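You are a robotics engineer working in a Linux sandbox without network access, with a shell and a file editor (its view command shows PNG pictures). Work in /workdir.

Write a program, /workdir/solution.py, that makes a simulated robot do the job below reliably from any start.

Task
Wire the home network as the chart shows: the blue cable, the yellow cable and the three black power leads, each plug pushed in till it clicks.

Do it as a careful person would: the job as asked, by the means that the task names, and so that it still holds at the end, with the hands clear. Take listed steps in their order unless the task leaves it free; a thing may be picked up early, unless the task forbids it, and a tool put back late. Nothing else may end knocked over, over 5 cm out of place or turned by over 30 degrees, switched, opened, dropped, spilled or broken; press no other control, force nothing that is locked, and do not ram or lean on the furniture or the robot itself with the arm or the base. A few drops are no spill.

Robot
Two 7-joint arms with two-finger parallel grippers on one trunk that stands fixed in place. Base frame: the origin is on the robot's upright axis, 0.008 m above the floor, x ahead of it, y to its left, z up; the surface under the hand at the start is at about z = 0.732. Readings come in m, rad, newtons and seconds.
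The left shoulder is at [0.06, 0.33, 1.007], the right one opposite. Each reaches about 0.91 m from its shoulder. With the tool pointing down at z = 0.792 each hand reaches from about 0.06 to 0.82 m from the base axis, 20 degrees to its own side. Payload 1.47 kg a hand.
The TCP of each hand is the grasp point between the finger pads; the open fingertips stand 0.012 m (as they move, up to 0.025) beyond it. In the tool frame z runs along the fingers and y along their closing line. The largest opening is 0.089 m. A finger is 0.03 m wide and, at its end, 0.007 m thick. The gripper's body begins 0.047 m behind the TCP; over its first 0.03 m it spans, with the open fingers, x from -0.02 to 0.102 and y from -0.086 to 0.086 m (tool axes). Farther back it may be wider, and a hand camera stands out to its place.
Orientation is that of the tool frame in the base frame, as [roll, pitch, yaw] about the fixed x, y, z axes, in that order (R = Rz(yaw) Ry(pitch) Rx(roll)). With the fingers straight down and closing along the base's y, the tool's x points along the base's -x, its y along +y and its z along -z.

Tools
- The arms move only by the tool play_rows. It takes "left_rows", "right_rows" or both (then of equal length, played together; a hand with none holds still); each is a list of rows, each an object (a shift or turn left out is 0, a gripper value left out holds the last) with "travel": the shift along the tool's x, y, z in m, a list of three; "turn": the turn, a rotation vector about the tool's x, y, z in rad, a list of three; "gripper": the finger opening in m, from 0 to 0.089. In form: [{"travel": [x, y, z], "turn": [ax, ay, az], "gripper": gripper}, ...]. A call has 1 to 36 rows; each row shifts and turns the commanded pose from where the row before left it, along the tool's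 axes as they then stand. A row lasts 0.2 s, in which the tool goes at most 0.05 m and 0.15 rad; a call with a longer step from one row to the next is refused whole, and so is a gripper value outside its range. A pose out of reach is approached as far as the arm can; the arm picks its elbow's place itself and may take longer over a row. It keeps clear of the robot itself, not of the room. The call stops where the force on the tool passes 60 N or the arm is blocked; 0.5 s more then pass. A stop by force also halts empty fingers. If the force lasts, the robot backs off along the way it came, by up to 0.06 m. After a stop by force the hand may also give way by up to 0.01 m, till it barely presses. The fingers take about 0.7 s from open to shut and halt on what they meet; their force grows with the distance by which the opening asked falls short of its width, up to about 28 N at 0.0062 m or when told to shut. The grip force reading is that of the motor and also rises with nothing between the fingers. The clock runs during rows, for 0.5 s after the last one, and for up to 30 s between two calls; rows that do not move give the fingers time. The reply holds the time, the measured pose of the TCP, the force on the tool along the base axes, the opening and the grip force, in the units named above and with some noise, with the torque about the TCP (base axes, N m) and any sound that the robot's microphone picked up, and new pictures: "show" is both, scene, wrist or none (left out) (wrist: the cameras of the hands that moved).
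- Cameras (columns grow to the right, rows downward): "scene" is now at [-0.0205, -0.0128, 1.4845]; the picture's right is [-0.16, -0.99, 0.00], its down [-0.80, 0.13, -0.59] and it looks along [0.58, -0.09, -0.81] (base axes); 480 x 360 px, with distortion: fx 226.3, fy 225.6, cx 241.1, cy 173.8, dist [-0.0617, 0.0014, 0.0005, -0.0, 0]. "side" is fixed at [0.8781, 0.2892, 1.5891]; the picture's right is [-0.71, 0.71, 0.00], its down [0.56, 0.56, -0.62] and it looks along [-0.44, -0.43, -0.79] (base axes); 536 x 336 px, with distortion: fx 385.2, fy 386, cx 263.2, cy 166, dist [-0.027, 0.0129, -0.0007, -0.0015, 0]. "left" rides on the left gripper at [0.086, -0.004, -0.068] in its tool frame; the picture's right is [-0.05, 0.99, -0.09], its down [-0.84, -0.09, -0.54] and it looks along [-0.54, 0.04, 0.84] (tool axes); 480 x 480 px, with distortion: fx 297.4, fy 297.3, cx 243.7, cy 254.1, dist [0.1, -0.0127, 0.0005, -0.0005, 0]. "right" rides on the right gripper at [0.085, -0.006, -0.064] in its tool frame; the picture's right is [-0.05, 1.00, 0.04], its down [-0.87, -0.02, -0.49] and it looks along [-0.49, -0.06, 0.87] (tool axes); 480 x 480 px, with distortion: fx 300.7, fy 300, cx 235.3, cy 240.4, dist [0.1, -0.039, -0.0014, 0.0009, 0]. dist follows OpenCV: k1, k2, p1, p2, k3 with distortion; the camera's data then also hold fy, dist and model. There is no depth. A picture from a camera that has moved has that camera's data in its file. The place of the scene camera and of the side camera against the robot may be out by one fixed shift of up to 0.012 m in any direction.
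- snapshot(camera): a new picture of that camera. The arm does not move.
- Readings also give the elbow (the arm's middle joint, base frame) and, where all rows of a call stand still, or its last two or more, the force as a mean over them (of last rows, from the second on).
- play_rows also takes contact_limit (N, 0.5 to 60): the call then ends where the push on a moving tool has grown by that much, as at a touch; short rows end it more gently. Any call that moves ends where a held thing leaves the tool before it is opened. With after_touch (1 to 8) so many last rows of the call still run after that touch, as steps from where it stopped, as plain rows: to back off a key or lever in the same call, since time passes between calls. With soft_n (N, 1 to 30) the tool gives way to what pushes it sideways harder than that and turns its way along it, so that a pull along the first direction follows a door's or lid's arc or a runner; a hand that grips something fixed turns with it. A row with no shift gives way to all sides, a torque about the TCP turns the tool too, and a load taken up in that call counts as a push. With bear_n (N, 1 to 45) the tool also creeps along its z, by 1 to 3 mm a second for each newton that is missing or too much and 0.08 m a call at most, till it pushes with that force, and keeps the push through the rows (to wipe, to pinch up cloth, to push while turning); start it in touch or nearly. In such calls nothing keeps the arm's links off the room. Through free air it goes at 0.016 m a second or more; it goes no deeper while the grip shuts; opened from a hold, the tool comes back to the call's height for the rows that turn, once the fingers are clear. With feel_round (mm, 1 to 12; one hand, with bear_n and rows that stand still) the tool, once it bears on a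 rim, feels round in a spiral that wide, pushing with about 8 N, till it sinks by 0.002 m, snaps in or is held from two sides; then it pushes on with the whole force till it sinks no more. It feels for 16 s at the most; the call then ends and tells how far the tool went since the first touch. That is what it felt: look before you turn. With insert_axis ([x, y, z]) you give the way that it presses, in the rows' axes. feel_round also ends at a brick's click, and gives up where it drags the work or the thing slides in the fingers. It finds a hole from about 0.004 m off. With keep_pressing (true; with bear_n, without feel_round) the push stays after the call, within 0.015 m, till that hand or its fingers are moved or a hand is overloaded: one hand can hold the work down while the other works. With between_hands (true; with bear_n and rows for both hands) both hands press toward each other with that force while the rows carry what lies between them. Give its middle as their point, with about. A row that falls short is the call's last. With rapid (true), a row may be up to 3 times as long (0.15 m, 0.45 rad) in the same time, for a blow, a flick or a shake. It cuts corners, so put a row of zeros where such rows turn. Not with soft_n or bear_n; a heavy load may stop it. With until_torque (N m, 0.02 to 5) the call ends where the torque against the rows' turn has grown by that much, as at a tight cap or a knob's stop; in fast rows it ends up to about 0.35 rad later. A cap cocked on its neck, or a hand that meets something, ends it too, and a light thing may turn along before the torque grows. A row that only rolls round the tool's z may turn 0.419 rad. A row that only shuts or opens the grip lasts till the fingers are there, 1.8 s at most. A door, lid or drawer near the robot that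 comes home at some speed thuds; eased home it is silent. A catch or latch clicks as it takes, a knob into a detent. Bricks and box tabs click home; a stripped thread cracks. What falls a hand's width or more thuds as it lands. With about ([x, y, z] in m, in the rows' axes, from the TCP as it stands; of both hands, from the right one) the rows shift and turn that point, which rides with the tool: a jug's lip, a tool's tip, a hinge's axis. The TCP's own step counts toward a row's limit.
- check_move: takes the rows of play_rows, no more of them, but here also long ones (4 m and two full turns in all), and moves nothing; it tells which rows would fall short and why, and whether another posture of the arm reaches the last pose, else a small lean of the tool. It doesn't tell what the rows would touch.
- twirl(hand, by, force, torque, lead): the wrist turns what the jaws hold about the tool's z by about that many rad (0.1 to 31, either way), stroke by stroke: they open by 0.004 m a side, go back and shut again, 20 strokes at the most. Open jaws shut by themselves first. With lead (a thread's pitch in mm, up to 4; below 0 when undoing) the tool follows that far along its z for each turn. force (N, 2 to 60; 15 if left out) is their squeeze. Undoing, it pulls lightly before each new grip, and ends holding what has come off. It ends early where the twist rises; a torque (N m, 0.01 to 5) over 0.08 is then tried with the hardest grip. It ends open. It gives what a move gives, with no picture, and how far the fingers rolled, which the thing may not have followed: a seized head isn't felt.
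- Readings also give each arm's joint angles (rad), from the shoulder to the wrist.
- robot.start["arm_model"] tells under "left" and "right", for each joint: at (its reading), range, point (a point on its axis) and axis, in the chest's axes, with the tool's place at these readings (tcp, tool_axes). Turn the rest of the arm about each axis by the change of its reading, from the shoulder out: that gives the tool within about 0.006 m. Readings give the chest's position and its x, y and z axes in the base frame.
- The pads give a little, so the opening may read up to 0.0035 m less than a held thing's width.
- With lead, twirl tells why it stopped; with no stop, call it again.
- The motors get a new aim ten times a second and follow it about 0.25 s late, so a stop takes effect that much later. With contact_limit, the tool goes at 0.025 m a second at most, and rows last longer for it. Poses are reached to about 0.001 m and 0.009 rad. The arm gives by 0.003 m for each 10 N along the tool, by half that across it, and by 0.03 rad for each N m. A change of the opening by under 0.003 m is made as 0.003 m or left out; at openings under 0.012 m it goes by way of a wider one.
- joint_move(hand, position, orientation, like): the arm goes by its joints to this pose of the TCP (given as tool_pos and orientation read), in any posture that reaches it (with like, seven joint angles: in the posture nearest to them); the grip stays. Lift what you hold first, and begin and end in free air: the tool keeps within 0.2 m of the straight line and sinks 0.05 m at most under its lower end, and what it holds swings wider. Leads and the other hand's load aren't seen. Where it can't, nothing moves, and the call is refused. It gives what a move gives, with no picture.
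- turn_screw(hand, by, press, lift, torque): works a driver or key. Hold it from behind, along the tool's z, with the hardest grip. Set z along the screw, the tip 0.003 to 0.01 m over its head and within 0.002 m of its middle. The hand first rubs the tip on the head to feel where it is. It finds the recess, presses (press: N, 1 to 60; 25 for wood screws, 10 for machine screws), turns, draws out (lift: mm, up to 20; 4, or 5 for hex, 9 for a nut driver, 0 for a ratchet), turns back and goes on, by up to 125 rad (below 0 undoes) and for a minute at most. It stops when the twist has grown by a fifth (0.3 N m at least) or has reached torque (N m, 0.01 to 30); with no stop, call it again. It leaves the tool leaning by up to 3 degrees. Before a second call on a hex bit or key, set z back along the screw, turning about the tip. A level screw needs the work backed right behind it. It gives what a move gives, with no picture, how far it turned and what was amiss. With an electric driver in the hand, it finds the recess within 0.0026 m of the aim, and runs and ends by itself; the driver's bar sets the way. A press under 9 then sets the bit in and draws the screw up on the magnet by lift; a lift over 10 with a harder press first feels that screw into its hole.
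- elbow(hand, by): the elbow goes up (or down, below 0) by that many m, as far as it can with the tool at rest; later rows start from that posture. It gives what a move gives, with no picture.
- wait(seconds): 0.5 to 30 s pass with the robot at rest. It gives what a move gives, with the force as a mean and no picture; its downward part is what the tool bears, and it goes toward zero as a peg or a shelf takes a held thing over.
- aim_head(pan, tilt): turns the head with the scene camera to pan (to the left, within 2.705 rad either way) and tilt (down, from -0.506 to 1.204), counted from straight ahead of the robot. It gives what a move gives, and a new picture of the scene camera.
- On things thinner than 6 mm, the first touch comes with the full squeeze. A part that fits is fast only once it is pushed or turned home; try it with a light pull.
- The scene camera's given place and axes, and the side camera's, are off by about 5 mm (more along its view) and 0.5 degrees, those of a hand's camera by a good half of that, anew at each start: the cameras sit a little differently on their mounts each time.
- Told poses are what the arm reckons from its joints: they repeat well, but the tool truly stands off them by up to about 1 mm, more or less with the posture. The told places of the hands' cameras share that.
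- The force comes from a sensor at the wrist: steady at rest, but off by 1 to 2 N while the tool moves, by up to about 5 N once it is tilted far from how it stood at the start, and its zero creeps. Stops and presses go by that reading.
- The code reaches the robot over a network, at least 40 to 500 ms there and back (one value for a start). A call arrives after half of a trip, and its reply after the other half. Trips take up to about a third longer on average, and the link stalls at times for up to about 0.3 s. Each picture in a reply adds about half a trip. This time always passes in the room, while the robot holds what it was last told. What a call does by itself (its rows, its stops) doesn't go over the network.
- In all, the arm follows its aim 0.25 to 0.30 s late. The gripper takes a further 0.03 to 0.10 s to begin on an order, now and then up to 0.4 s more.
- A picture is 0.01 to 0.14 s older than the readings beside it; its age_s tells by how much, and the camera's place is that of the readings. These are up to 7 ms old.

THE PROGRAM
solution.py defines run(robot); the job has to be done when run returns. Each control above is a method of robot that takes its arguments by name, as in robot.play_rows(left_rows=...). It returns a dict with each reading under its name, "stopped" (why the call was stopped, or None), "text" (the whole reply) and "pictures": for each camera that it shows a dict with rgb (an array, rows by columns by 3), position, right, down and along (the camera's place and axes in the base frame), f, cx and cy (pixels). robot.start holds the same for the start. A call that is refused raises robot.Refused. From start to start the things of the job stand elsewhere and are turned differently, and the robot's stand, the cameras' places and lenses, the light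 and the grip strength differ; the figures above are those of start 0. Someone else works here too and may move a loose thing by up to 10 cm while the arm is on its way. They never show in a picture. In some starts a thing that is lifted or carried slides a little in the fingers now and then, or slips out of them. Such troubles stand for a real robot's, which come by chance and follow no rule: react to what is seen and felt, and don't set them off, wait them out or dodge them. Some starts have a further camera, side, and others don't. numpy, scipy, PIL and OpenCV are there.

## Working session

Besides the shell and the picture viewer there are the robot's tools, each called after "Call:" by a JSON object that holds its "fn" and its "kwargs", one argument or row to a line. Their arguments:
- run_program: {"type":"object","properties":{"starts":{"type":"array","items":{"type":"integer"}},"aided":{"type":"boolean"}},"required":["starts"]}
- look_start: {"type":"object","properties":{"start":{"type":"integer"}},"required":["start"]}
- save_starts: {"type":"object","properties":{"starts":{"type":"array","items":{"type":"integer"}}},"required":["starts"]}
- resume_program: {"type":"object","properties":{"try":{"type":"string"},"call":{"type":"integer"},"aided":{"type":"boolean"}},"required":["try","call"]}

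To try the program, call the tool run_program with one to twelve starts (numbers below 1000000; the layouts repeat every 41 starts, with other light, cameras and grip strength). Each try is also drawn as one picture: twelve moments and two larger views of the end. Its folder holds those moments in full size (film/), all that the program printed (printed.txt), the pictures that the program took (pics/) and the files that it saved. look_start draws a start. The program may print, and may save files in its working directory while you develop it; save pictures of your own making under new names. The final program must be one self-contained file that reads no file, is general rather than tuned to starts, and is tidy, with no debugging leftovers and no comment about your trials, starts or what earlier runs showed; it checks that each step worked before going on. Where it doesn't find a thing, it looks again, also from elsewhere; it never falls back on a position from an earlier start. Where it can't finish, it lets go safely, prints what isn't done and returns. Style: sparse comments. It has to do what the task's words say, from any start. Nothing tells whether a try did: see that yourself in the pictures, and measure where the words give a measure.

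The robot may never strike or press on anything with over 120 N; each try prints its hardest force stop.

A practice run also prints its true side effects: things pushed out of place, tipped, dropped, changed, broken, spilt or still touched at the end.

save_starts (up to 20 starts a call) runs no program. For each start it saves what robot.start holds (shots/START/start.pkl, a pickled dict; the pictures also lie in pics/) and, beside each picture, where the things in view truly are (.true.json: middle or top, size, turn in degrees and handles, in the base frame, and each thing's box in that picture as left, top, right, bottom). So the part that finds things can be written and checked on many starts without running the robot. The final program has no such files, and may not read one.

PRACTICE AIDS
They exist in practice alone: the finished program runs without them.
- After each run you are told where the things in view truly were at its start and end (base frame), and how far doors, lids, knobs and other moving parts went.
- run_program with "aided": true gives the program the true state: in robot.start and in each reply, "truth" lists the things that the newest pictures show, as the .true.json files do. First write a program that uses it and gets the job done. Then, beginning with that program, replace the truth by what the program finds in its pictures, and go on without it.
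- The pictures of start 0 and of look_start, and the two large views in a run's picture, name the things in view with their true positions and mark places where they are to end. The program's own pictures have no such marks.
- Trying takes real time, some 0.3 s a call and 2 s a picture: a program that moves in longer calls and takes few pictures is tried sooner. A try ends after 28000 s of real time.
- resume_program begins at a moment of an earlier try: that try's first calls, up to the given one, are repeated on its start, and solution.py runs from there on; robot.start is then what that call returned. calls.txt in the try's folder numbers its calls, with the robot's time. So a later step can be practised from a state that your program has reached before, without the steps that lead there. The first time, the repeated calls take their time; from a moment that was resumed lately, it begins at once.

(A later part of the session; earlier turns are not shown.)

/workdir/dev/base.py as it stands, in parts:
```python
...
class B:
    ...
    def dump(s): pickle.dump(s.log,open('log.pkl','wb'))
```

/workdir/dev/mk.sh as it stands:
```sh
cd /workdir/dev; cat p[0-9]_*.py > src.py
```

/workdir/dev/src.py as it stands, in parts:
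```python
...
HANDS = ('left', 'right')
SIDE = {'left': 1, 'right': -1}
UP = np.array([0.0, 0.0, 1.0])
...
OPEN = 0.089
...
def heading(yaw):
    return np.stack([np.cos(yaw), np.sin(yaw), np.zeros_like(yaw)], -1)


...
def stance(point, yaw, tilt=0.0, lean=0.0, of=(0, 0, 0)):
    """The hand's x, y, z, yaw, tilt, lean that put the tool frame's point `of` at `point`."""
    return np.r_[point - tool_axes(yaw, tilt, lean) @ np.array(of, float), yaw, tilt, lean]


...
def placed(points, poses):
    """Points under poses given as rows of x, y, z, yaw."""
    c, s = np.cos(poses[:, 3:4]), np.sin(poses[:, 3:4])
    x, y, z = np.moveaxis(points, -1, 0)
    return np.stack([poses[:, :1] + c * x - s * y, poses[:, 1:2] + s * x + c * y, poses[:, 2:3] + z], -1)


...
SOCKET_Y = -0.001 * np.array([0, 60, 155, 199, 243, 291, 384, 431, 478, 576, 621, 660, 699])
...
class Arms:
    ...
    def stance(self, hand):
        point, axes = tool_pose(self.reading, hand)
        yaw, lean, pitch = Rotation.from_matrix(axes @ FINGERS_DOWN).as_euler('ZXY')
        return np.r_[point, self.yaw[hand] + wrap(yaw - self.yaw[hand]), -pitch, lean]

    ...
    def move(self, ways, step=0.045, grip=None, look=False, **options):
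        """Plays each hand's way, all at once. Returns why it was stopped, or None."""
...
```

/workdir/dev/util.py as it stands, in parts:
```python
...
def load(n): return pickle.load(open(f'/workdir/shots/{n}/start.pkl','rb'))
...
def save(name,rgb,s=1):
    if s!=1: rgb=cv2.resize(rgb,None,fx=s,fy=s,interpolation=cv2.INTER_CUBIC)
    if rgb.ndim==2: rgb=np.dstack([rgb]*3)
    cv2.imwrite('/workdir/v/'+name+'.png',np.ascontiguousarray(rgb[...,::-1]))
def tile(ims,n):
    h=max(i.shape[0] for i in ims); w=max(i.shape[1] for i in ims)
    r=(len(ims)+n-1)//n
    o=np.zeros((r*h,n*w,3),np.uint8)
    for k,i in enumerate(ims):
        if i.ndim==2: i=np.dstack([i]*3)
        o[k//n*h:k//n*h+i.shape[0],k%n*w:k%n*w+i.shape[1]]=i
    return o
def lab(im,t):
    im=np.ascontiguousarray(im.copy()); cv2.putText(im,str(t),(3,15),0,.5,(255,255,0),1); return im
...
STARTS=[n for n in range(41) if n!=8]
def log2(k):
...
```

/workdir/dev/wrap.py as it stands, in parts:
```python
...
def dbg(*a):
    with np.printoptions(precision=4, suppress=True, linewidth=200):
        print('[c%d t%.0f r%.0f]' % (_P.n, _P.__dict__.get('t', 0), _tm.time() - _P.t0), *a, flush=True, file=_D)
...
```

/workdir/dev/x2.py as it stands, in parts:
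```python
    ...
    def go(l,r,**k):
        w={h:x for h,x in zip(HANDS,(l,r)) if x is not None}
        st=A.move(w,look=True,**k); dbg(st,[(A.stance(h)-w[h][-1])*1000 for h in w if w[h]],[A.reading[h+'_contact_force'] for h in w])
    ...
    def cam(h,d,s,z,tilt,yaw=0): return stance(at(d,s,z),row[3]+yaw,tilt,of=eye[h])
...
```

```bash
cd /workdir/dev; cat > t0.py <<'E'
from util import *
from src import *
s=load(0); m=s['arm_model']['left']; print(m)
rows=pickle.load(open('rows.pkl','rb'))
for n in STARTS:
    row=rows[n][1]
    S=placed(np.c_[np.full(13,-.02),SOCKET_Y,np.zeros(13)],row[None])[0]
    print(n,np.round(row,2),'L',np.round(np.hypot(*(S[[0,2,5,8],:2]-[.06,.33]).T),2),'R',np.round(np.hypot(*(S[[2,5,6,8,12],:2]-[.06,-.33]).T),2))
E
python3 t0.py
```

```text
{'at': [0.41469, 0.03979, 0.20351, 1.85371, -0.00908, 1.24826, -2.52148], 'range': [[-3.05433, 3.05433], [-2.02458, 2.05949], [-3.05433, 3.05433], [-0.05236, 3.15905], [-3.05433, 3.05433], [-1.65806, 3.10669], [-3.05433, 3.05433]], 'point': [[0.06, 0.33, 0.0], [0.06, 0.33, 0.0], [0.0707, 0.3253, 0.2928], [0.1134, 0.2949, 0.2907], [0.398, 0.0922, 0.2558], [0.398, 0.0922, 0.2558], [0.4599, 0.0479, 0.1589]], 'axis': [[0.0, 0.0, -1.0], [0.4029, 0.9152, 0.0], [-0.0365, 0.0161, -0.9992], [0.5795, 0.8149, -0.0081], [-0.7716, 0.5518, 0.3165], [0.5818, 0.8133, 0.0005], [-0.0007, -0.0001, 1.0]], 'slides': [False, False, False, False, False, False, False], 'tcp': [0.46, 0.048, 0.0091], 'tool_axes': [[-1.0, 0.001, -0.0007], [0.001, 1.0, 0.0001], [0.0007, 0.0001, -1.0]]}
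0 [ 0.65  0.2   0.78 -0.1 ] L [0.58 0.62 0.68 0.79] R [0.67 0.59 0.55 0.52 0.52]
1 [0.5  0.23 0.79 0.01] L [0.43 0.49 0.58 0.72] R [0.59 0.5  0.46 0.43 0.45]
2 [0.59 0.31 0.8  0.06] L [0.51 0.55 0.61 0.73] R [0.71 0.63 0.59 0.56 0.55]
3 [0.54 0.23 0.79 0.01] L [0.47 0.53 0.61 0.74] R [0.61 0.53 0.49 0.47 0.49]
4 [ 0.54  0.19  0.8  -0.03] L [0.48 0.54 0.62 0.76] R [0.58 0.5  0.46 0.44 0.47]
5 [0.51 0.35 0.78 0.11] L [0.43 0.47 0.54 0.67] R [0.69 0.61 0.56 0.53 0.51]
6 [0.56 0.37 0.79 0.04] L [0.48 0.5  0.56 0.67] R [0.73 0.64 0.59 0.55 0.51]
7 [0.54 0.35 0.8  0.11] L [0.46 0.5  0.56 0.69] R [0.71 0.63 0.59 0.55 0.54]
9 [0.55 0.42 0.79 0.08] L [0.48 0.49 0.54 0.64] R [0.77 0.68 0.62 0.58 0.53]
10 [0.68 0.28 0.78 0.03] L [0.61 0.64 0.7  0.81] R [0.76 0.69 0.65 0.63 0.63]
11 [ 0.69  0.31  0.79 -0.07] L [0.61 0.63 0.67 0.77] R [0.77 0.69 0.64 0.6  0.57]
12 [0.53 0.32 0.79 0.12] L [0.46 0.5  0.58 0.71] R [0.68 0.6  0.56 0.54 0.54]
13 [ 0.57  0.21  0.78 -0.1 ] L [0.51 0.55 0.62 0.74] R [0.62 0.53 0.48 0.45 0.45]
14 [ 0.6   0.25  0.78 -0.07] L [0.53 0.56 0.62 0.74] R [0.67 0.58 0.54 0.5  0.49]
15 [0.58 0.33 0.79 0.09] L [0.5  0.54 0.6  0.72] R [0.72 0.65 0.6  0.57 0.56]
16 [0.55 0.36 0.79 0.02] L [0.47 0.49 0.54 0.65] R [0.71 0.62 0.56 0.52 0.48]
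17 [ 0.71  0.28  0.77 -0.09] L [0.64 0.65 0.7  0.79] R [0.77 0.69 0.64 0.61 0.58]
18 [ 0.59  0.28  0.79 -0.1 ] L [0.51 0.53 0.58 0.69] R [0.67 0.58 0.52 0.48 0.44]
19 [ 0.52  0.23  0.78 -0.01] L [0.45 0.51 0.59 0.72] R [0.6  0.52 0.48 0.45 0.46]
20 [ 0.63  0.32  0.79 -0.09] L [0.55 0.56 0.6  0.7 ] R [0.73 0.64 0.58 0.54 0.49]
21 [ 0.61  0.24  0.78 -0.08] L [0.53 0.57 0.63 0.75] R [0.66 0.58 0.53 0.5  0.49]
22 [ 0.64  0.25  0.8  -0.1 ] L [0.56 0.59 0.65 0.75] R [0.69 0.6  0.56 0.52 0.5 ]
23 [0.54 0.31 0.8  0.11] L [0.46 0.51 0.58 0.71] R [0.68 0.61 0.57 0.54 0.54]
24 [ 0.65  0.23  0.79 -0.11] L [0.58 0.61 0.66 0.77] R [0.69 0.61 0.56 0.53 0.51]
25 [0.54 0.28 0.78 0.03] L [0.46 0.51 0.58 0.71] R [0.65 0.57 0.53 0.5  0.49]
26 [ 0.7   0.29  0.78 -0.07] L [0.62 0.64 0.69 0.78] R [0.77 0.69 0.64 0.61 0.58]
27 [0.52 0.43 0.8  0.08] L [0.45 0.46 0.5  0.61] R [0.75 0.66 0.6  0.56 0.5 ]
28 [ 0.6   0.28  0.79 -0.08] L [0.53 0.55 0.6  0.71] R [0.68 0.59 0.54 0.5  0.47]
29 [0.51 0.29 0.8  0.11] L [0.43 0.49 0.57 0.71] R [0.64 0.56 0.52 0.5  0.51]
30 [0.64 0.3  0.79 0.07] L [0.56 0.6  0.67 0.79] R [0.74 0.67 0.64 0.62 0.62]
31 [0.55 0.4  0.78 0.02] L [0.48 0.49 0.53 0.63] R [0.75 0.65 0.59 0.55 0.49]
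32 [ 0.59  0.21  0.78 -0.08] L [0.52 0.57 0.64 0.76] R [0.63 0.55 0.5  0.47 0.48]
33 [0.54 0.38 0.79 0.05] L [0.46 0.47 0.53 0.64] R [0.73 0.63 0.58 0.53 0.49]
34 [0.55 0.3  0.77 0.13] L [0.47 0.52 0.6  0.73] R [0.68 0.61 0.57 0.55 0.56]
35 [0.56 0.43 0.77 0.08] L [0.49 0.5  0.54 0.65] R [0.78 0.69 0.64 0.59 0.55]
36 [0.66 0.29 0.79 0.08] L [0.58 0.63 0.69 0.81] R [0.76 0.69 0.66 0.64 0.64]
37 [ 0.66  0.3   0.79 -0.03] L [0.58 0.6  0.65 0.76] R [0.75 0.67 0.62 0.59 0.56]
38 [ 0.6   0.28  0.79 -0.07] L [0.52 0.54 0.6  0.71] R [0.68 0.59 0.54 0.5  0.48]
39 [0.68 0.28 0.78 0.02] L [0.6  0.64 0.7  0.81] R [0.75 0.68 0.65 0.62 0.62]
40 [ 0.57  0.28  0.8  -0.07] L [0.49 0.52 0.58 0.7 ] R [0.66 0.57 0.51 0.47 0.45]
```

```bash
cd /workdir/dev; sed -i 's/^SOCKET_Y = .*/SOCKET_Y = -0.001 * np.array([0, 60, 154, 197.8, 241.5, 287.2, 383, 430.8, 478.6, 574.5, 620.1, 660, 700])/; s/^SOCKET_HEIGHT = .*/SOCKET_HEIGHT = 0.044/' p2_row.py; sh mk.sh
head -24 x2.py > x3.py; cat >> x3.py <<'E'
    n=heading(yaw)
    for t0 in T:
        c=np.array(t0['centre']); d=(row[:3]-c)@n
        if d>.026: continue
        a=heading(np.radians(t0['yaw']+90)); h='left' if a[1]>0 else 'right'; o=HANDS[h=='left']
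        e=-SIDE[h]*heading(yaw+np.pi/2)
        def g2(w,wo=None,**k):
            ww={h:w}
            if wo is not None: ww[o]=wo
            st=A.move(ww,look=wo is not None,**k); dbg((st or '')[:90],np.round((A.stance(h)-w[-1])*1000,1),A.reading[h+'_contact_force'])
        def now():
            t=min([t for t in A.reading['truth'] if t['name']==t0['name']],key=lambda t:np.linalg.norm(t['centre']-c))
            dbg('   now s,d,ang',(t['centre']-c)@e,(row[:3]-t['centre'])@n,np.degrees(np.arctan2(-heading(np.radians(t['yaw']+90))@n,-heading(np.radians(t['yaw']+90))@e)),t['tilt'],t['foot_top_z']);return t
        tilt=.08
        g2([stance(c-n*.06+UP*.13,yaw,tilt)],[stance(c+e*.25-n*.2+UP*.22,yaw+SIDE[h]*.7,.5,of=eye[o])],grip={h:(0,0.)})
        t=now();c=np.array(t['centre']);a=heading(np.radians(t['yaw']+90))
        tip=c+a*.023;tip+=n*((row[:3]-tip)@n);tip[2]=tz+.0015+.014*np.sin(tilt)
        P=lambda s,d,z=0:stance(tip+e*(s-.007)-n*(d+.015)+UP*z,yaw,tilt,of=(0,0,.0243))
        g2([P(-.008,.012,.03)]);g2([P(-.008,.008)],step=.005,contact_limit=4)
        g2([P(-.008,-.003)],[],step=.001,contact_limit=2)
        d0=(P(0,0)-A.stance(h))[:3]@n;dbg('plank',d0);d0+=.001
        g2([P(-.006,d0),P(.002,d0)],[],step=.003,contact_limit=8);now()
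        for k in (1,2,3,4):
            g2([P(.002+.01*k,d0+.009*k)],[],step=.004,contact_limit=8);now()
        g2([P(.035,d0+.036),P(.035,.05,.10)],[]);now()
        go([cam('left',.33,.10,.36,.05)],[cam('right',.33,.59,.36,.05)],grip={h:(0,OPEN)});now()
E
sed -n 20,27p x3.py; cat src.py x3.py wrap.py > ../solution.py
```

```text
            go(*[[cam(h,d,-SOCKET_Y[SOCKET_DEVICE==k].mean(),z,t)] for h,k in zip(HANDS,devs)])
            for h in HANDS: V[h].append(A.view(h))
        for h,k in zip(HANDS,devs):
            S[SOCKET_DEVICE==k],m=find_sockets(V[h],row,k); dbg(m)
    k=np.polyfit(S[:,1],S[:,0],1);yaw=-np.arctan(k[0]);row=np.r_[np.polyval(k,S[0,1]),S[0,1],tz+.044,yaw]
    n=heading(yaw)
    for t0 in T:
        c=np.array(t0['centre']); d=(row[:3]-c)@n
```

Call:
{"fn": "run_program", "kwargs": {
  "starts": [26,25,12,14,13,37],
  "aided": true
}}

```text
start 26: the program ran to its end; ended at 59 s after 27 calls; force stops 0; side effects: none; picture: runs/009_start26/film.png
truly, at the start (base frame, m): blue network cable middle [0.431, -0.127, 0.734]; blue network plug middle [0.38, 0.168, 0.737], turned 8.0 degrees; blue network plug middle [0.48, -0.418, 0.737], turned -154.0 degrees; yellow network cable middle [0.43, 0.074, 0.733]; yellow network plug middle [0.454, 0.295, 0.737], turned -19.0 degrees; yellow network plug middle [0.41, -0.149, 0.737], turned 173.0 degrees; black power lead middle [0.474, 0.065, 0.735]; black power plug middle [0.498, 0.33, 0.736], turned 21.0 degrees; black power plug middle [0.485, -0.173, 0.737], turned 153.0 degrees; black power lead middle [0.541, -0.035, 0.733]; black power plug middle [0.562, 0.231, 0.736], turned -38.0 degrees; black power plug middle [0.463, -0.293, 0.736], turned 152.0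 degrees; black power lead middle [0.642, -0.14, 0.733]; black power plug middle [0.677, 0.139, 0.736], turned -5.0 degrees; black power plug middle [0.63, -0.421, 0.736], turned 175.0 degrees
truly, at the end (base frame, m): blue network cable middle [0.431, -0.127, 0.734]; blue network plug middle [0.38, 0.168, 0.737], turned 8.0 degrees; blue network plug middle [0.48, -0.418, 0.737], turned -154.0 degrees; yellow network cable middle [0.43, 0.074, 0.733]; yellow network plug middle [0.454, 0.295, 0.737], turned -19.0 degrees; yellow network plug middle [0.41, -0.149, 0.737], turned 173.0 degrees; black power lead middle [0.474, 0.065, 0.735]; black power plug middle [0.498, 0.33, 0.736], turned 21.0 degrees; black power plug middle [0.485, -0.173, 0.737], turned 153.0 degrees; black power lead middle [0.541, -0.035, 0.733]; black power plug middle [0.562, 0.231, 0.736], turned -38.0 degrees; black power plug middle [0.463, -0.293, 0.736], turned 152.0 degrees; black power lead middle [0.633, -0.123, 0.733]; black power plug middle [0.671, 0.136, 0.736], turned -28.0 degrees; black power plug middle [0.613, -0.388, 0.736], turned 147.0 degrees
real time 76

start 25: the program ran to its end; ended at 36 s after 16 calls; force stops 0; side effects: none; picture: runs/009_start25/film.png
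truly, at the start (base frame, m): blue network cable middle [0.412, 0.01, 0.738]; blue network plug middle [0.378, 0.248, 0.739], turned -50.0 degrees; blue network plug middle [0.364, -0.245, 0.738], turned 139.0 degrees; yellow network cable middle [0.334, 0.049, 0.735]; yellow network plug middle [0.292, 0.252, 0.738], turned 34.0 degrees; yellow network plug middle [0.29, -0.162, 0.738], turned 177.0 degrees; black power lead middle [0.467, 0.038, 0.734]; black power plug middle [0.42, 0.282, 0.738], turned 64.0 degrees; black power plug middle [0.48, -0.209, 0.738], turned 179.0 degrees; black power lead middle [0.441, -0.093, 0.735]; black power plug middle [0.42, 0.146, 0.738], turned 57.0 degrees; black power plug middle [0.418, -0.34, 0.738], turned 131.0 degrees; black power lead middle [0.497, -0.041, 0.734]; black power plug middle [0.513, 0.235, 0.738], turned -17.0 degrees; black power plug middle [0.56, -0.309, 0.738], turned -167.0 degrees
truly, at the end (base frame, m): blue network cable middle [0.412, 0.01, 0.738]; blue network plug middle [0.378, 0.248, 0.739], turned -50.0 degrees; blue network plug middle [0.364, -0.245, 0.738], turned 139.0 degrees; yellow network cable middle [0.334, 0.049, 0.735]; yellow network plug middle [0.292, 0.252, 0.738], turned 34.0 degrees; yellow network plug middle [0.29, -0.162, 0.738], turned 177.0 degrees; black power lead middle [0.467, 0.038, 0.734]; black power plug middle [0.42, 0.282, 0.738], turned 64.0 degrees; black power plug middle [0.479, -0.209, 0.738], turned 179.0 degrees; black power lead middle [0.441, -0.093, 0.735]; black power plug middle [0.42, 0.147, 0.738], turned 56.0 degrees; black power plug middle [0.418, -0.34, 0.738], turned 131.0 degrees; black power lead middle [0.49, -0.034, 0.734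]; black power plug middle [0.514, 0.241, 0.738], turned -15.0 degrees; black power plug middle [0.554, -0.296, 0.738], turned -151.0 degrees
real time 46

start 12: the program ran to its end; ended at 56 s after 27 calls; force stops 0; side effects: none; picture: runs/009_start12/film.png
truly, at the start (base frame, m): blue network cable middle [0.292, -0.1, 0.75]; blue network plug middle [0.27, 0.199, 0.753], turned -12.0 degrees; blue network plug middle [0.385, -0.378, 0.753], turned -141.0 degrees; yellow network cable middle [0.386, -0.038, 0.75]; yellow network plug middle [0.349, 0.173, 0.753], turned 18.0 degrees; yellow network plug middle [0.331, -0.243, 0.753], turned 149.0 degrees; black power lead middle [0.44, -0.099, 0.75]; black power plug middle [0.41, 0.129, 0.753], turned -3.0 degrees; black power plug middle [0.433, -0.355, 0.753], turned -172.0 degrees; black power lead middle [0.461, 0.103, 0.749]; black power plug middle [0.361, 0.366, 0.753], turned 21.0 degrees; black power plug middle [0.579, -0.152, 0.753], turned -148.0 degrees; black power lead middle [0.507, 0.009, 0.749]; black power plug middle [0.42, 0.275, 0.753], turned 19.0 degrees; black power plug middle [0.586, -0.256, 0.753], turned -153.0 degrees
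truly, at the end (base frame, m): blue network cable middle [0.292, -0.1, 0.75]; blue network plug middle [0.27, 0.199, 0.753], turned -12.0 degrees; blue network plug middle [0.385, -0.378, 0.753], turned -141.0 degrees; yellow network cable middle [0.386, -0.038, 0.75]; yellow network plug middle [0.349, 0.173, 0.753], turned 18.0 degrees; yellow network plug middle [0.331, -0.243, 0.753], turned 149.0 degrees; black power lead middle [0.44, -0.099, 0.75]; black power plug middle [0.41, 0.129, 0.753], turned -3.0 degrees; black power plug middle [0.433, -0.355, 0.753], turned -172.0 degrees; black power lead middle [0.464, 0.105, 0.749]; black power plug middle [0.361, 0.366, 0.753], turned 21.0 degrees; black power plug middle [0.58, -0.151, 0.753], turned -156.0 degrees; black power lead middle [0.513, 0.03, 0.749]; black power plug middle [0.42, 0.275, 0.753], turned 18.0 degrees; black power plug middle [0.522, -0.23, 0.753], turned -179.0 degrees
real time 88

start 14: the program ran to its end; ended at 59 s after 27 calls; force stops 0; side effects: none; picture: runs/009_start14/film.png
truly, at the start (base frame, m): blue network cable middle [0.343, -0.059, 0.74]; blue network plug middle [0.372, 0.243, 0.743], turned -7.0 degrees; blue network plug middle [0.338, -0.361, 0.743], turned 172.0 degrees; yellow network cable middle [0.448, 0.06, 0.741]; yellow network plug middle [0.518, 0.27, 0.743], turned -13.0 degrees; yellow network plug middle [0.35, -0.14, 0.744], turned 151.0 degrees; black power lead middle [0.412, -0.004, 0.739]; black power plug middle [0.399, 0.268, 0.743], turned 19.0 degrees; black power plug middle [0.404, -0.278, 0.743], turned 156.0 degrees; black power lead middle [0.524, -0.074, 0.739]; black power plug middle [0.572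, 0.193, 0.743], turned -24.0 degrees; black power plug middle [0.552, -0.345, 0.743], turned 179.0 degrees; black power lead middle [0.477, -0.138, 0.74]; black power plug middle [0.573, 0.121, 0.743], turned -13.0 degrees; black power plug middle [0.436, -0.412, 0.743], turned 163.0 degrees
truly, at the end (base frame, m): blue network cable middle [0.343, -0.059, 0.74]; blue network plug middle [0.372, 0.243, 0.743], turned -7.0 degrees; blue network plug middle [0.338, -0.361, 0.743], turned 172.0 degrees; yellow network cable middle [0.447, 0.06, 0.741]; yellow network plug middle [0.519, 0.27, 0.743], turned -13.0 degrees; yellow network plug middle [0.35, -0.14, 0.744], turned 151.0 degrees; black power lead middle [0.412, -0.004, 0.739]; black power plug middle [0.399, 0.268, 0.743], turned 19.0 degrees; black power plug middle [0.404, -0.278, 0.743], turned 159.0 degrees; black power lead middle [0.49, -0.078, 0.739]; black power plug middle [0.539, 0.155, 0.743], turned -47.0 degrees; black power plug middle [0.546, -0.336, 0.743], turned -178.0 degrees; black power lead middle [0.466, -0.14, 0.74]; black power plug middle [0.57, 0.11, 0.743], turned -32.0 degrees; black power plug middle [0.436, -0.416, 0.743], turned 169.0 degrees
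real time 100

start 13: the program ran to its end; ended at 61 s after 27 calls; force stops 0; side effects: none; picture: runs/009_start13/film.png
truly, at the start (base frame, m): blue network cable middle [0.309, -0.018, 0.743]; blue network plug middle [0.356, 0.28, 0.747], turned -8.0 degrees; blue network plug middle [0.253, -0.314, 0.747], turned 160.0 degrees; yellow network cable middle [0.332, -0.122, 0.744]; yellow network plug middle [0.34, 0.1, 0.747], turned -4.0 degrees; yellow network plug middle [0.345, -0.344, 0.747], turned -167.0 degrees; black power lead middle [0.363, -0.203, 0.743]; black power plug middle [0.369, 0.06, 0.746], turned 0.0 degrees; black power plug middle [0.347, -0.468, 0.746], turned -170.0 degrees; black power lead middle [0.456, -0.045, 0.744]; black power plug middle [0.559, 0.199, 0.746], turned -23.0 degrees; black power plug middle [0.496, -0.3, 0.746], turned -144.0 degrees; black power lead middle [0.449, -0.093, 0.743]; black power plug middle [0.445, 0.169, 0.746], turned -28.0 degrees; black power plug middle [0.426, -0.348, 0.746], turned -149.0 degrees
truly, at the end (base frame, m): blue network cable middle [0.309, -0.018, 0.743]; blue network plug middle [0.356, 0.28, 0.747], turned -8.0 degrees; blue network plug middle [0.253, -0.314, 0.747], turned 160.0 degrees; yellow network cable middle [0.332, -0.122, 0.744]; yellow network plug middle [0.34, 0.1, 0.747], turned -4.0 degrees; yellow network plug middle [0.345, -0.344, 0.747], turned -168.0 degrees; black power lead middle [0.362, -0.202, 0.743]; black power plug middle [0.367, 0.065, 0.746], turned 5.0 degrees; black power plug middle [0.347, -0.468, 0.746], turned -170.0 degrees; black power lead middle [0.452, -0.043, 0.744]; black power plug middle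 [0.56, 0.193, 0.746], turned -30.0 degrees; black power plug middle [0.506, -0.289, 0.746], turned -140.0 degrees; black power lead middle [0.449, -0.093, 0.743]; black power plug middle [0.445, 0.169, 0.746], turned -27.0 degrees; black power plug middle [0.425, -0.35, 0.746], turned -152.0 degrees
real time 80

start 37: the program ran to its end; ended at 33 s after 16 calls; force stops 0; side effects: none; picture: runs/009_start37/film.png
truly, at the start (base frame, m): blue network cable middle [0.38, -0.026, 0.749]; blue network plug middle [0.398, 0.277, 0.752], turned -3.0 degrees; blue network plug middle [0.362, -0.328, 0.752], turned 177.0 degrees; yellow network cable middle [0.543, 0.092, 0.75]; yellow network plug middle [0.63, 0.295, 0.752], turned -15.0 degrees; yellow network plug middle [0.426, -0.097, 0.753], turned 147.0 degrees; black power lead middle [0.467, -0.122, 0.749]; black power plug middle [0.503, 0.157, 0.752], turned -6.0 degrees; black power plug middle [0.438, -0.401, 0.752], turned 172.0 degrees; black power lead middle [0.488, 0.013, 0.748]; black power plug middle [0.466, 0.292, 0.752], turned 2.0 degrees; black power plug middle [0.508, -0.266, 0.752], turned -177.0 degrees; black power lead middle [0.619, -0.032, 0.748]; black power plug middle [0.656, 0.24, 0.752], turned -12.0 degrees; black power plug middle [0.581, -0.303, 0.752], turned 148.0 degrees
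truly, at the end (base frame, m): blue network cable middle [0.38, -0.026, 0.749]; blue network plug middle [0.398, 0.277, 0.752], turned -3.0 degrees; blue network plug middle [0.362, -0.328, 0.752], turned 177.0 degrees; yellow network cable middle [0.532, 0.097, 0.75]; yellow network plug middle [0.589, 0.309, 0.752], turned -6.0 degrees; yellow network plug middle [0.427, -0.098, 0.753], turned 146.0 degrees; black power lead middle [0.467, -0.122, 0.749]; black power plug middle [0.503, 0.157, 0.752], turned -6.0 degrees; black power plug middle [0.438, -0.401, 0.752], turned 172.0 degrees; black power lead middle [0.488, 0.013, 0.748]; black power plug middle [0.466, 0.293, 0.752], turned 2.0 degrees; black power plug middle [0.508, -0.266, 0.752], turned -177.0 degrees; black power lead middle [0.619, -0.032, 0.748]; black power plug middle [0.656, 0.24, 0.752], turned -12.0 degrees; black power plug middle [0.581, -0.303, 0.752], turned 148.0 degrees
real time 43
```

```bash
cd /workdir/runs; for s in 26 25 12 14 13 37; do echo == $s; grep -E "now|plank" 009_start$s/dbg.txt | python3 -c "
import sys,re
o=[]
for l in sys.stdin:
    w=l.split()
    if 'plank' in l: o.append('PL%.1f'%(float(w[-1])*1000))
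    else: o.append('%s(%d,%d,%d)'%(w[0][1:],float(w[5])*1000,float(w[6])*1000,float(w[7])))
print(' '.join(o))"; grep stopped 009_start$s/dbg.txt | cut -c1-14,100-170; done
cd ../dev; cat > t0.py <<'E'
from util import *
ims=[]
for d,h,I in (('009_start26','left',(9,10,12,14,15)),('009_start26','right',(20,21,23,25,26)),('009_start25','right',(9,10,12,14,15)),('009_start13','left',(9,10,12,14,15))):
    L=log2('/workdir/runs/'+d)
    for i in I:
        ims.append(lab(np.clip(L[i][2]['pictures'][h]['rgb'][::-1,::-1][40:340,60:420]*1.5,0,255).astype(np.uint8),d+h+str(i)))
save('a',tile(ims,5))
E
python3 t0.py
```

```text
== 26
c6(0,9,0) PL4.5 c10(1,9,0) c11(11,12,9) c12(20,17,18) c13(11,15,-7) c14(11,15,-7) c15(11,15,-7) c16(11,15,-7) c17(-4,14,-3) PL-2.9 c21(0,14,-3) c22(10,19,2) c23(20,23,13) c24(30,26,27) c25(37,32,35) c26(35,33,28) c27(35,33,28)
[c9 t22 r22] she c [-7.5  0.1 -0.5  0.5  4.   0.4] [-0.1, -0.2, 0.4]
== 25
c6(0,11,-11) PL-2.2 c10(0,11,-18) c11(5,13,-30) c12(13,16,-27) c13(13,16,-27) c14(13,16,-27) c15(13,16,-27) c16(13,16,-27)
[c9 t22 r23] s the [-0.8 -0.5  0.2 -2.2  2.  -0.6] [-0.5, 0.0, 0.0]
== 12
c6(0,9,-25) PL5.7 c10(0,9,-24) c11(0,8,-19) c12(1,8,-18) c13(1,8,-18) c14(1,8,-17) c15(0,8,-17) c16(0,8,-17) c17(34,54,-7) PL-1.3 c21(0,54,-7) c22(0,54,-7) c23(0,55,-4) c24(-2,62,0) c25(-1,73,4) c26(-1,74,5) c27(-1,74,5)
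[c8 t18 r20] sthe  [0.2 0.1 1.5 4.9 1.  1.6] [-0.3, 0.4, 0.9]
[c9 t20 r25] sthe  [-8.7 -0.7  1.4  4.8  1.   0.6] [0.3, -0.2, 1.0]
[c20 t42 r70] ; the [-1.7  0.5  0.3 -2.9  4.   3.6] [-0.3, 0.0, -0.1]
== 14
c6(0,7,-3) PL-1.4 c10(0,7,-6) c11(11,10,3) c12(20,13,13) c13(30,19,17) c14(29,23,12) c15(17,18,-1) c16(17,18,-1) c17(0,21,-19) PL8.0 c21(0,21,-19) c22(9,22,-27) c23(11,23,-27) c24(11,23,-27) c25(11,23,-27) c26(11,23,-27) c27(11,23,-27)
[c9 t22 r22] s the [-1.6 -0.2  0.3  2.5  0.   1.6] [-0.4, 0.3, -0.4]
[c19 t43 r60] the c [-0.4 -0.6  1.8 -2.8  2.  -1.6] [-0.1, 0.4, 0.8]
[c20 t44 r64] the c [-11.    0.1   1.8  -2.8   2.   -1.6] [0.2, 0.3, 0.7]
== 13
c6(0,12,-17) PL-1.4 c10(0,12,-19) c11(3,11,-24) c12(5,10,-24) c13(5,10,-24) c14(5,10,-24) c15(5,10,-24) c16(5,10,-24) c17(0,24,-40) PL-1.7 c21(4,21,-43) c22(8,18,-46) c23(11,15,-46) c24(11,15,-45) c25(11,15,-45) c26(11,15,-45) c27(11,15,-45)
[c9 t24 r24] sthe  [-1.7 -0.8  0.8  4.3  8.   1.6] [-0.5, -0.1, -0.1]
[c20 t48 r54] ; the [-1.2  0.7 -0.   2.   4.  -1.6] [-0.8, -0.5, 0.0]
== 37
c6(0,6,-10) PL9.1 c10(0,6,-10) c11(0,6,-10) c12(0,6,-10) c13(0,6,-10) c14(0,6,-10) c15(0,6,-10) c16(0,6,-10)
[c8 t18 r20] she c [-1.4 -0.1 11.4  1.9  0.  -0.6] [0.2, -0.2, 0.0]
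[c9 t20 r23] she c [-12.1   0.7  11.4   1.9   0.   -0.6] [0.0, -0.2, -0.1]
[c10 t21 r26] the c [ 1.2 10.  11.4  2.1  2.   1.6] [-0.4, -0.2, 0.7]
```

View /workdir/v/a.png

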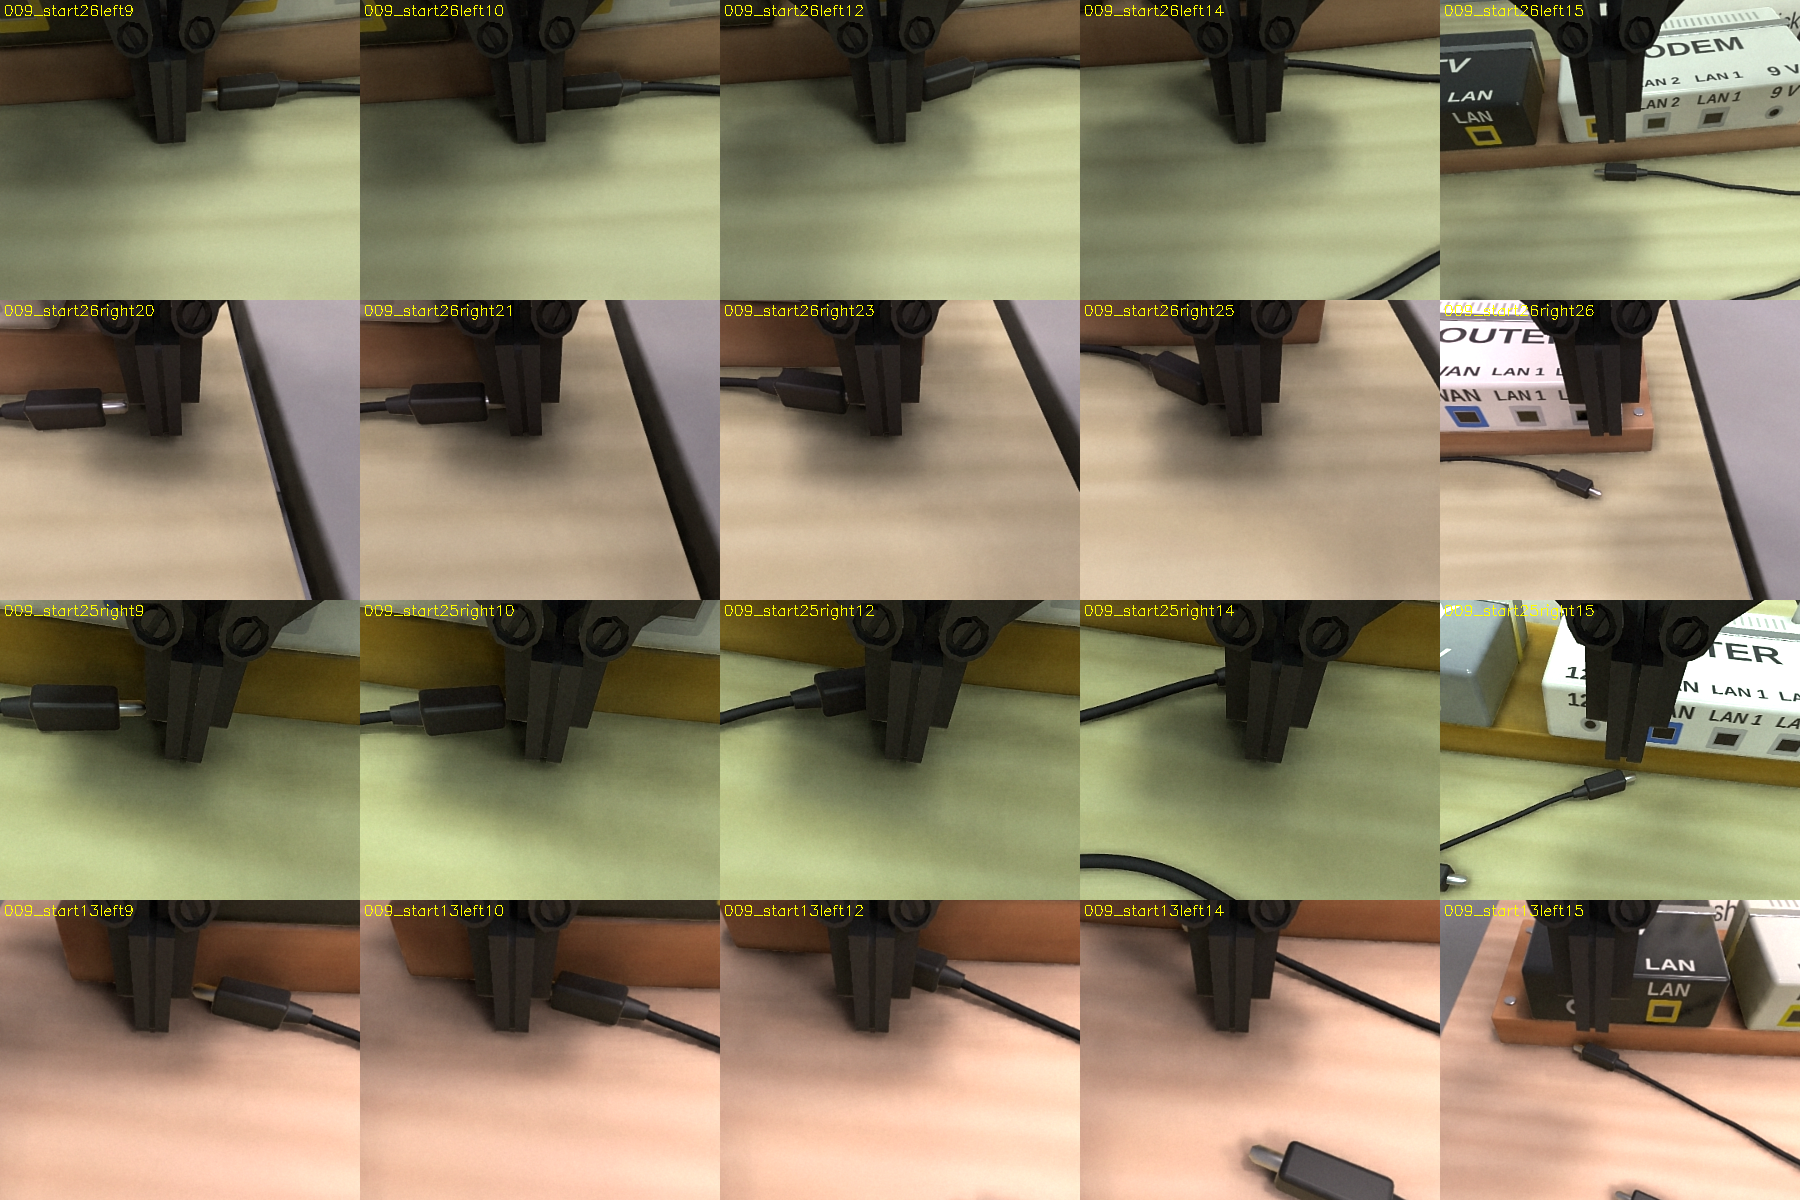

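```bash
cd /workdir/dev; head -24 x2.py > x4.py; cat >> x4.py <<'E'
    n=heading(yaw); e=heading(yaw-np.pi/2)
    _pk.dump((row,S,tz,A.shift,T),open('meta.pkl','wb'))
    go([cam('left',.2,.25,.25,.5),cam('left',.16,.34,.27,1.0)],[cam('right',.33,.72,.36,.05)])
    go([cam('left',.25,.22,.25,-.1)],[cam('right',.25,.68,.25,-.1)])
    go([cam('left',.25,.0,.25,-.1)],[cam('right',.25,.46,.25,-.1)])
    T.sort(key=lambda t:-t['centre'][1])
    for pair in zip(T[:5],T[5:]):
        for dd,ds,tilt in ((.08,-.07,-.05),(.08,.07,-.05),(-.02,0,-.25)):
            w=[]
            for h,t in zip(HANDS,pair):
                c=np.array(t['centre'])-row[:3]
                w.append([cam(h,max(-c@n+dd,.06),c@e+ds,.19+max(0,c[2]+.038),tilt)])
            go(*w)
E
cat src.py x4.py wrap.py > ../solution.py
```

```text
(no output)
```

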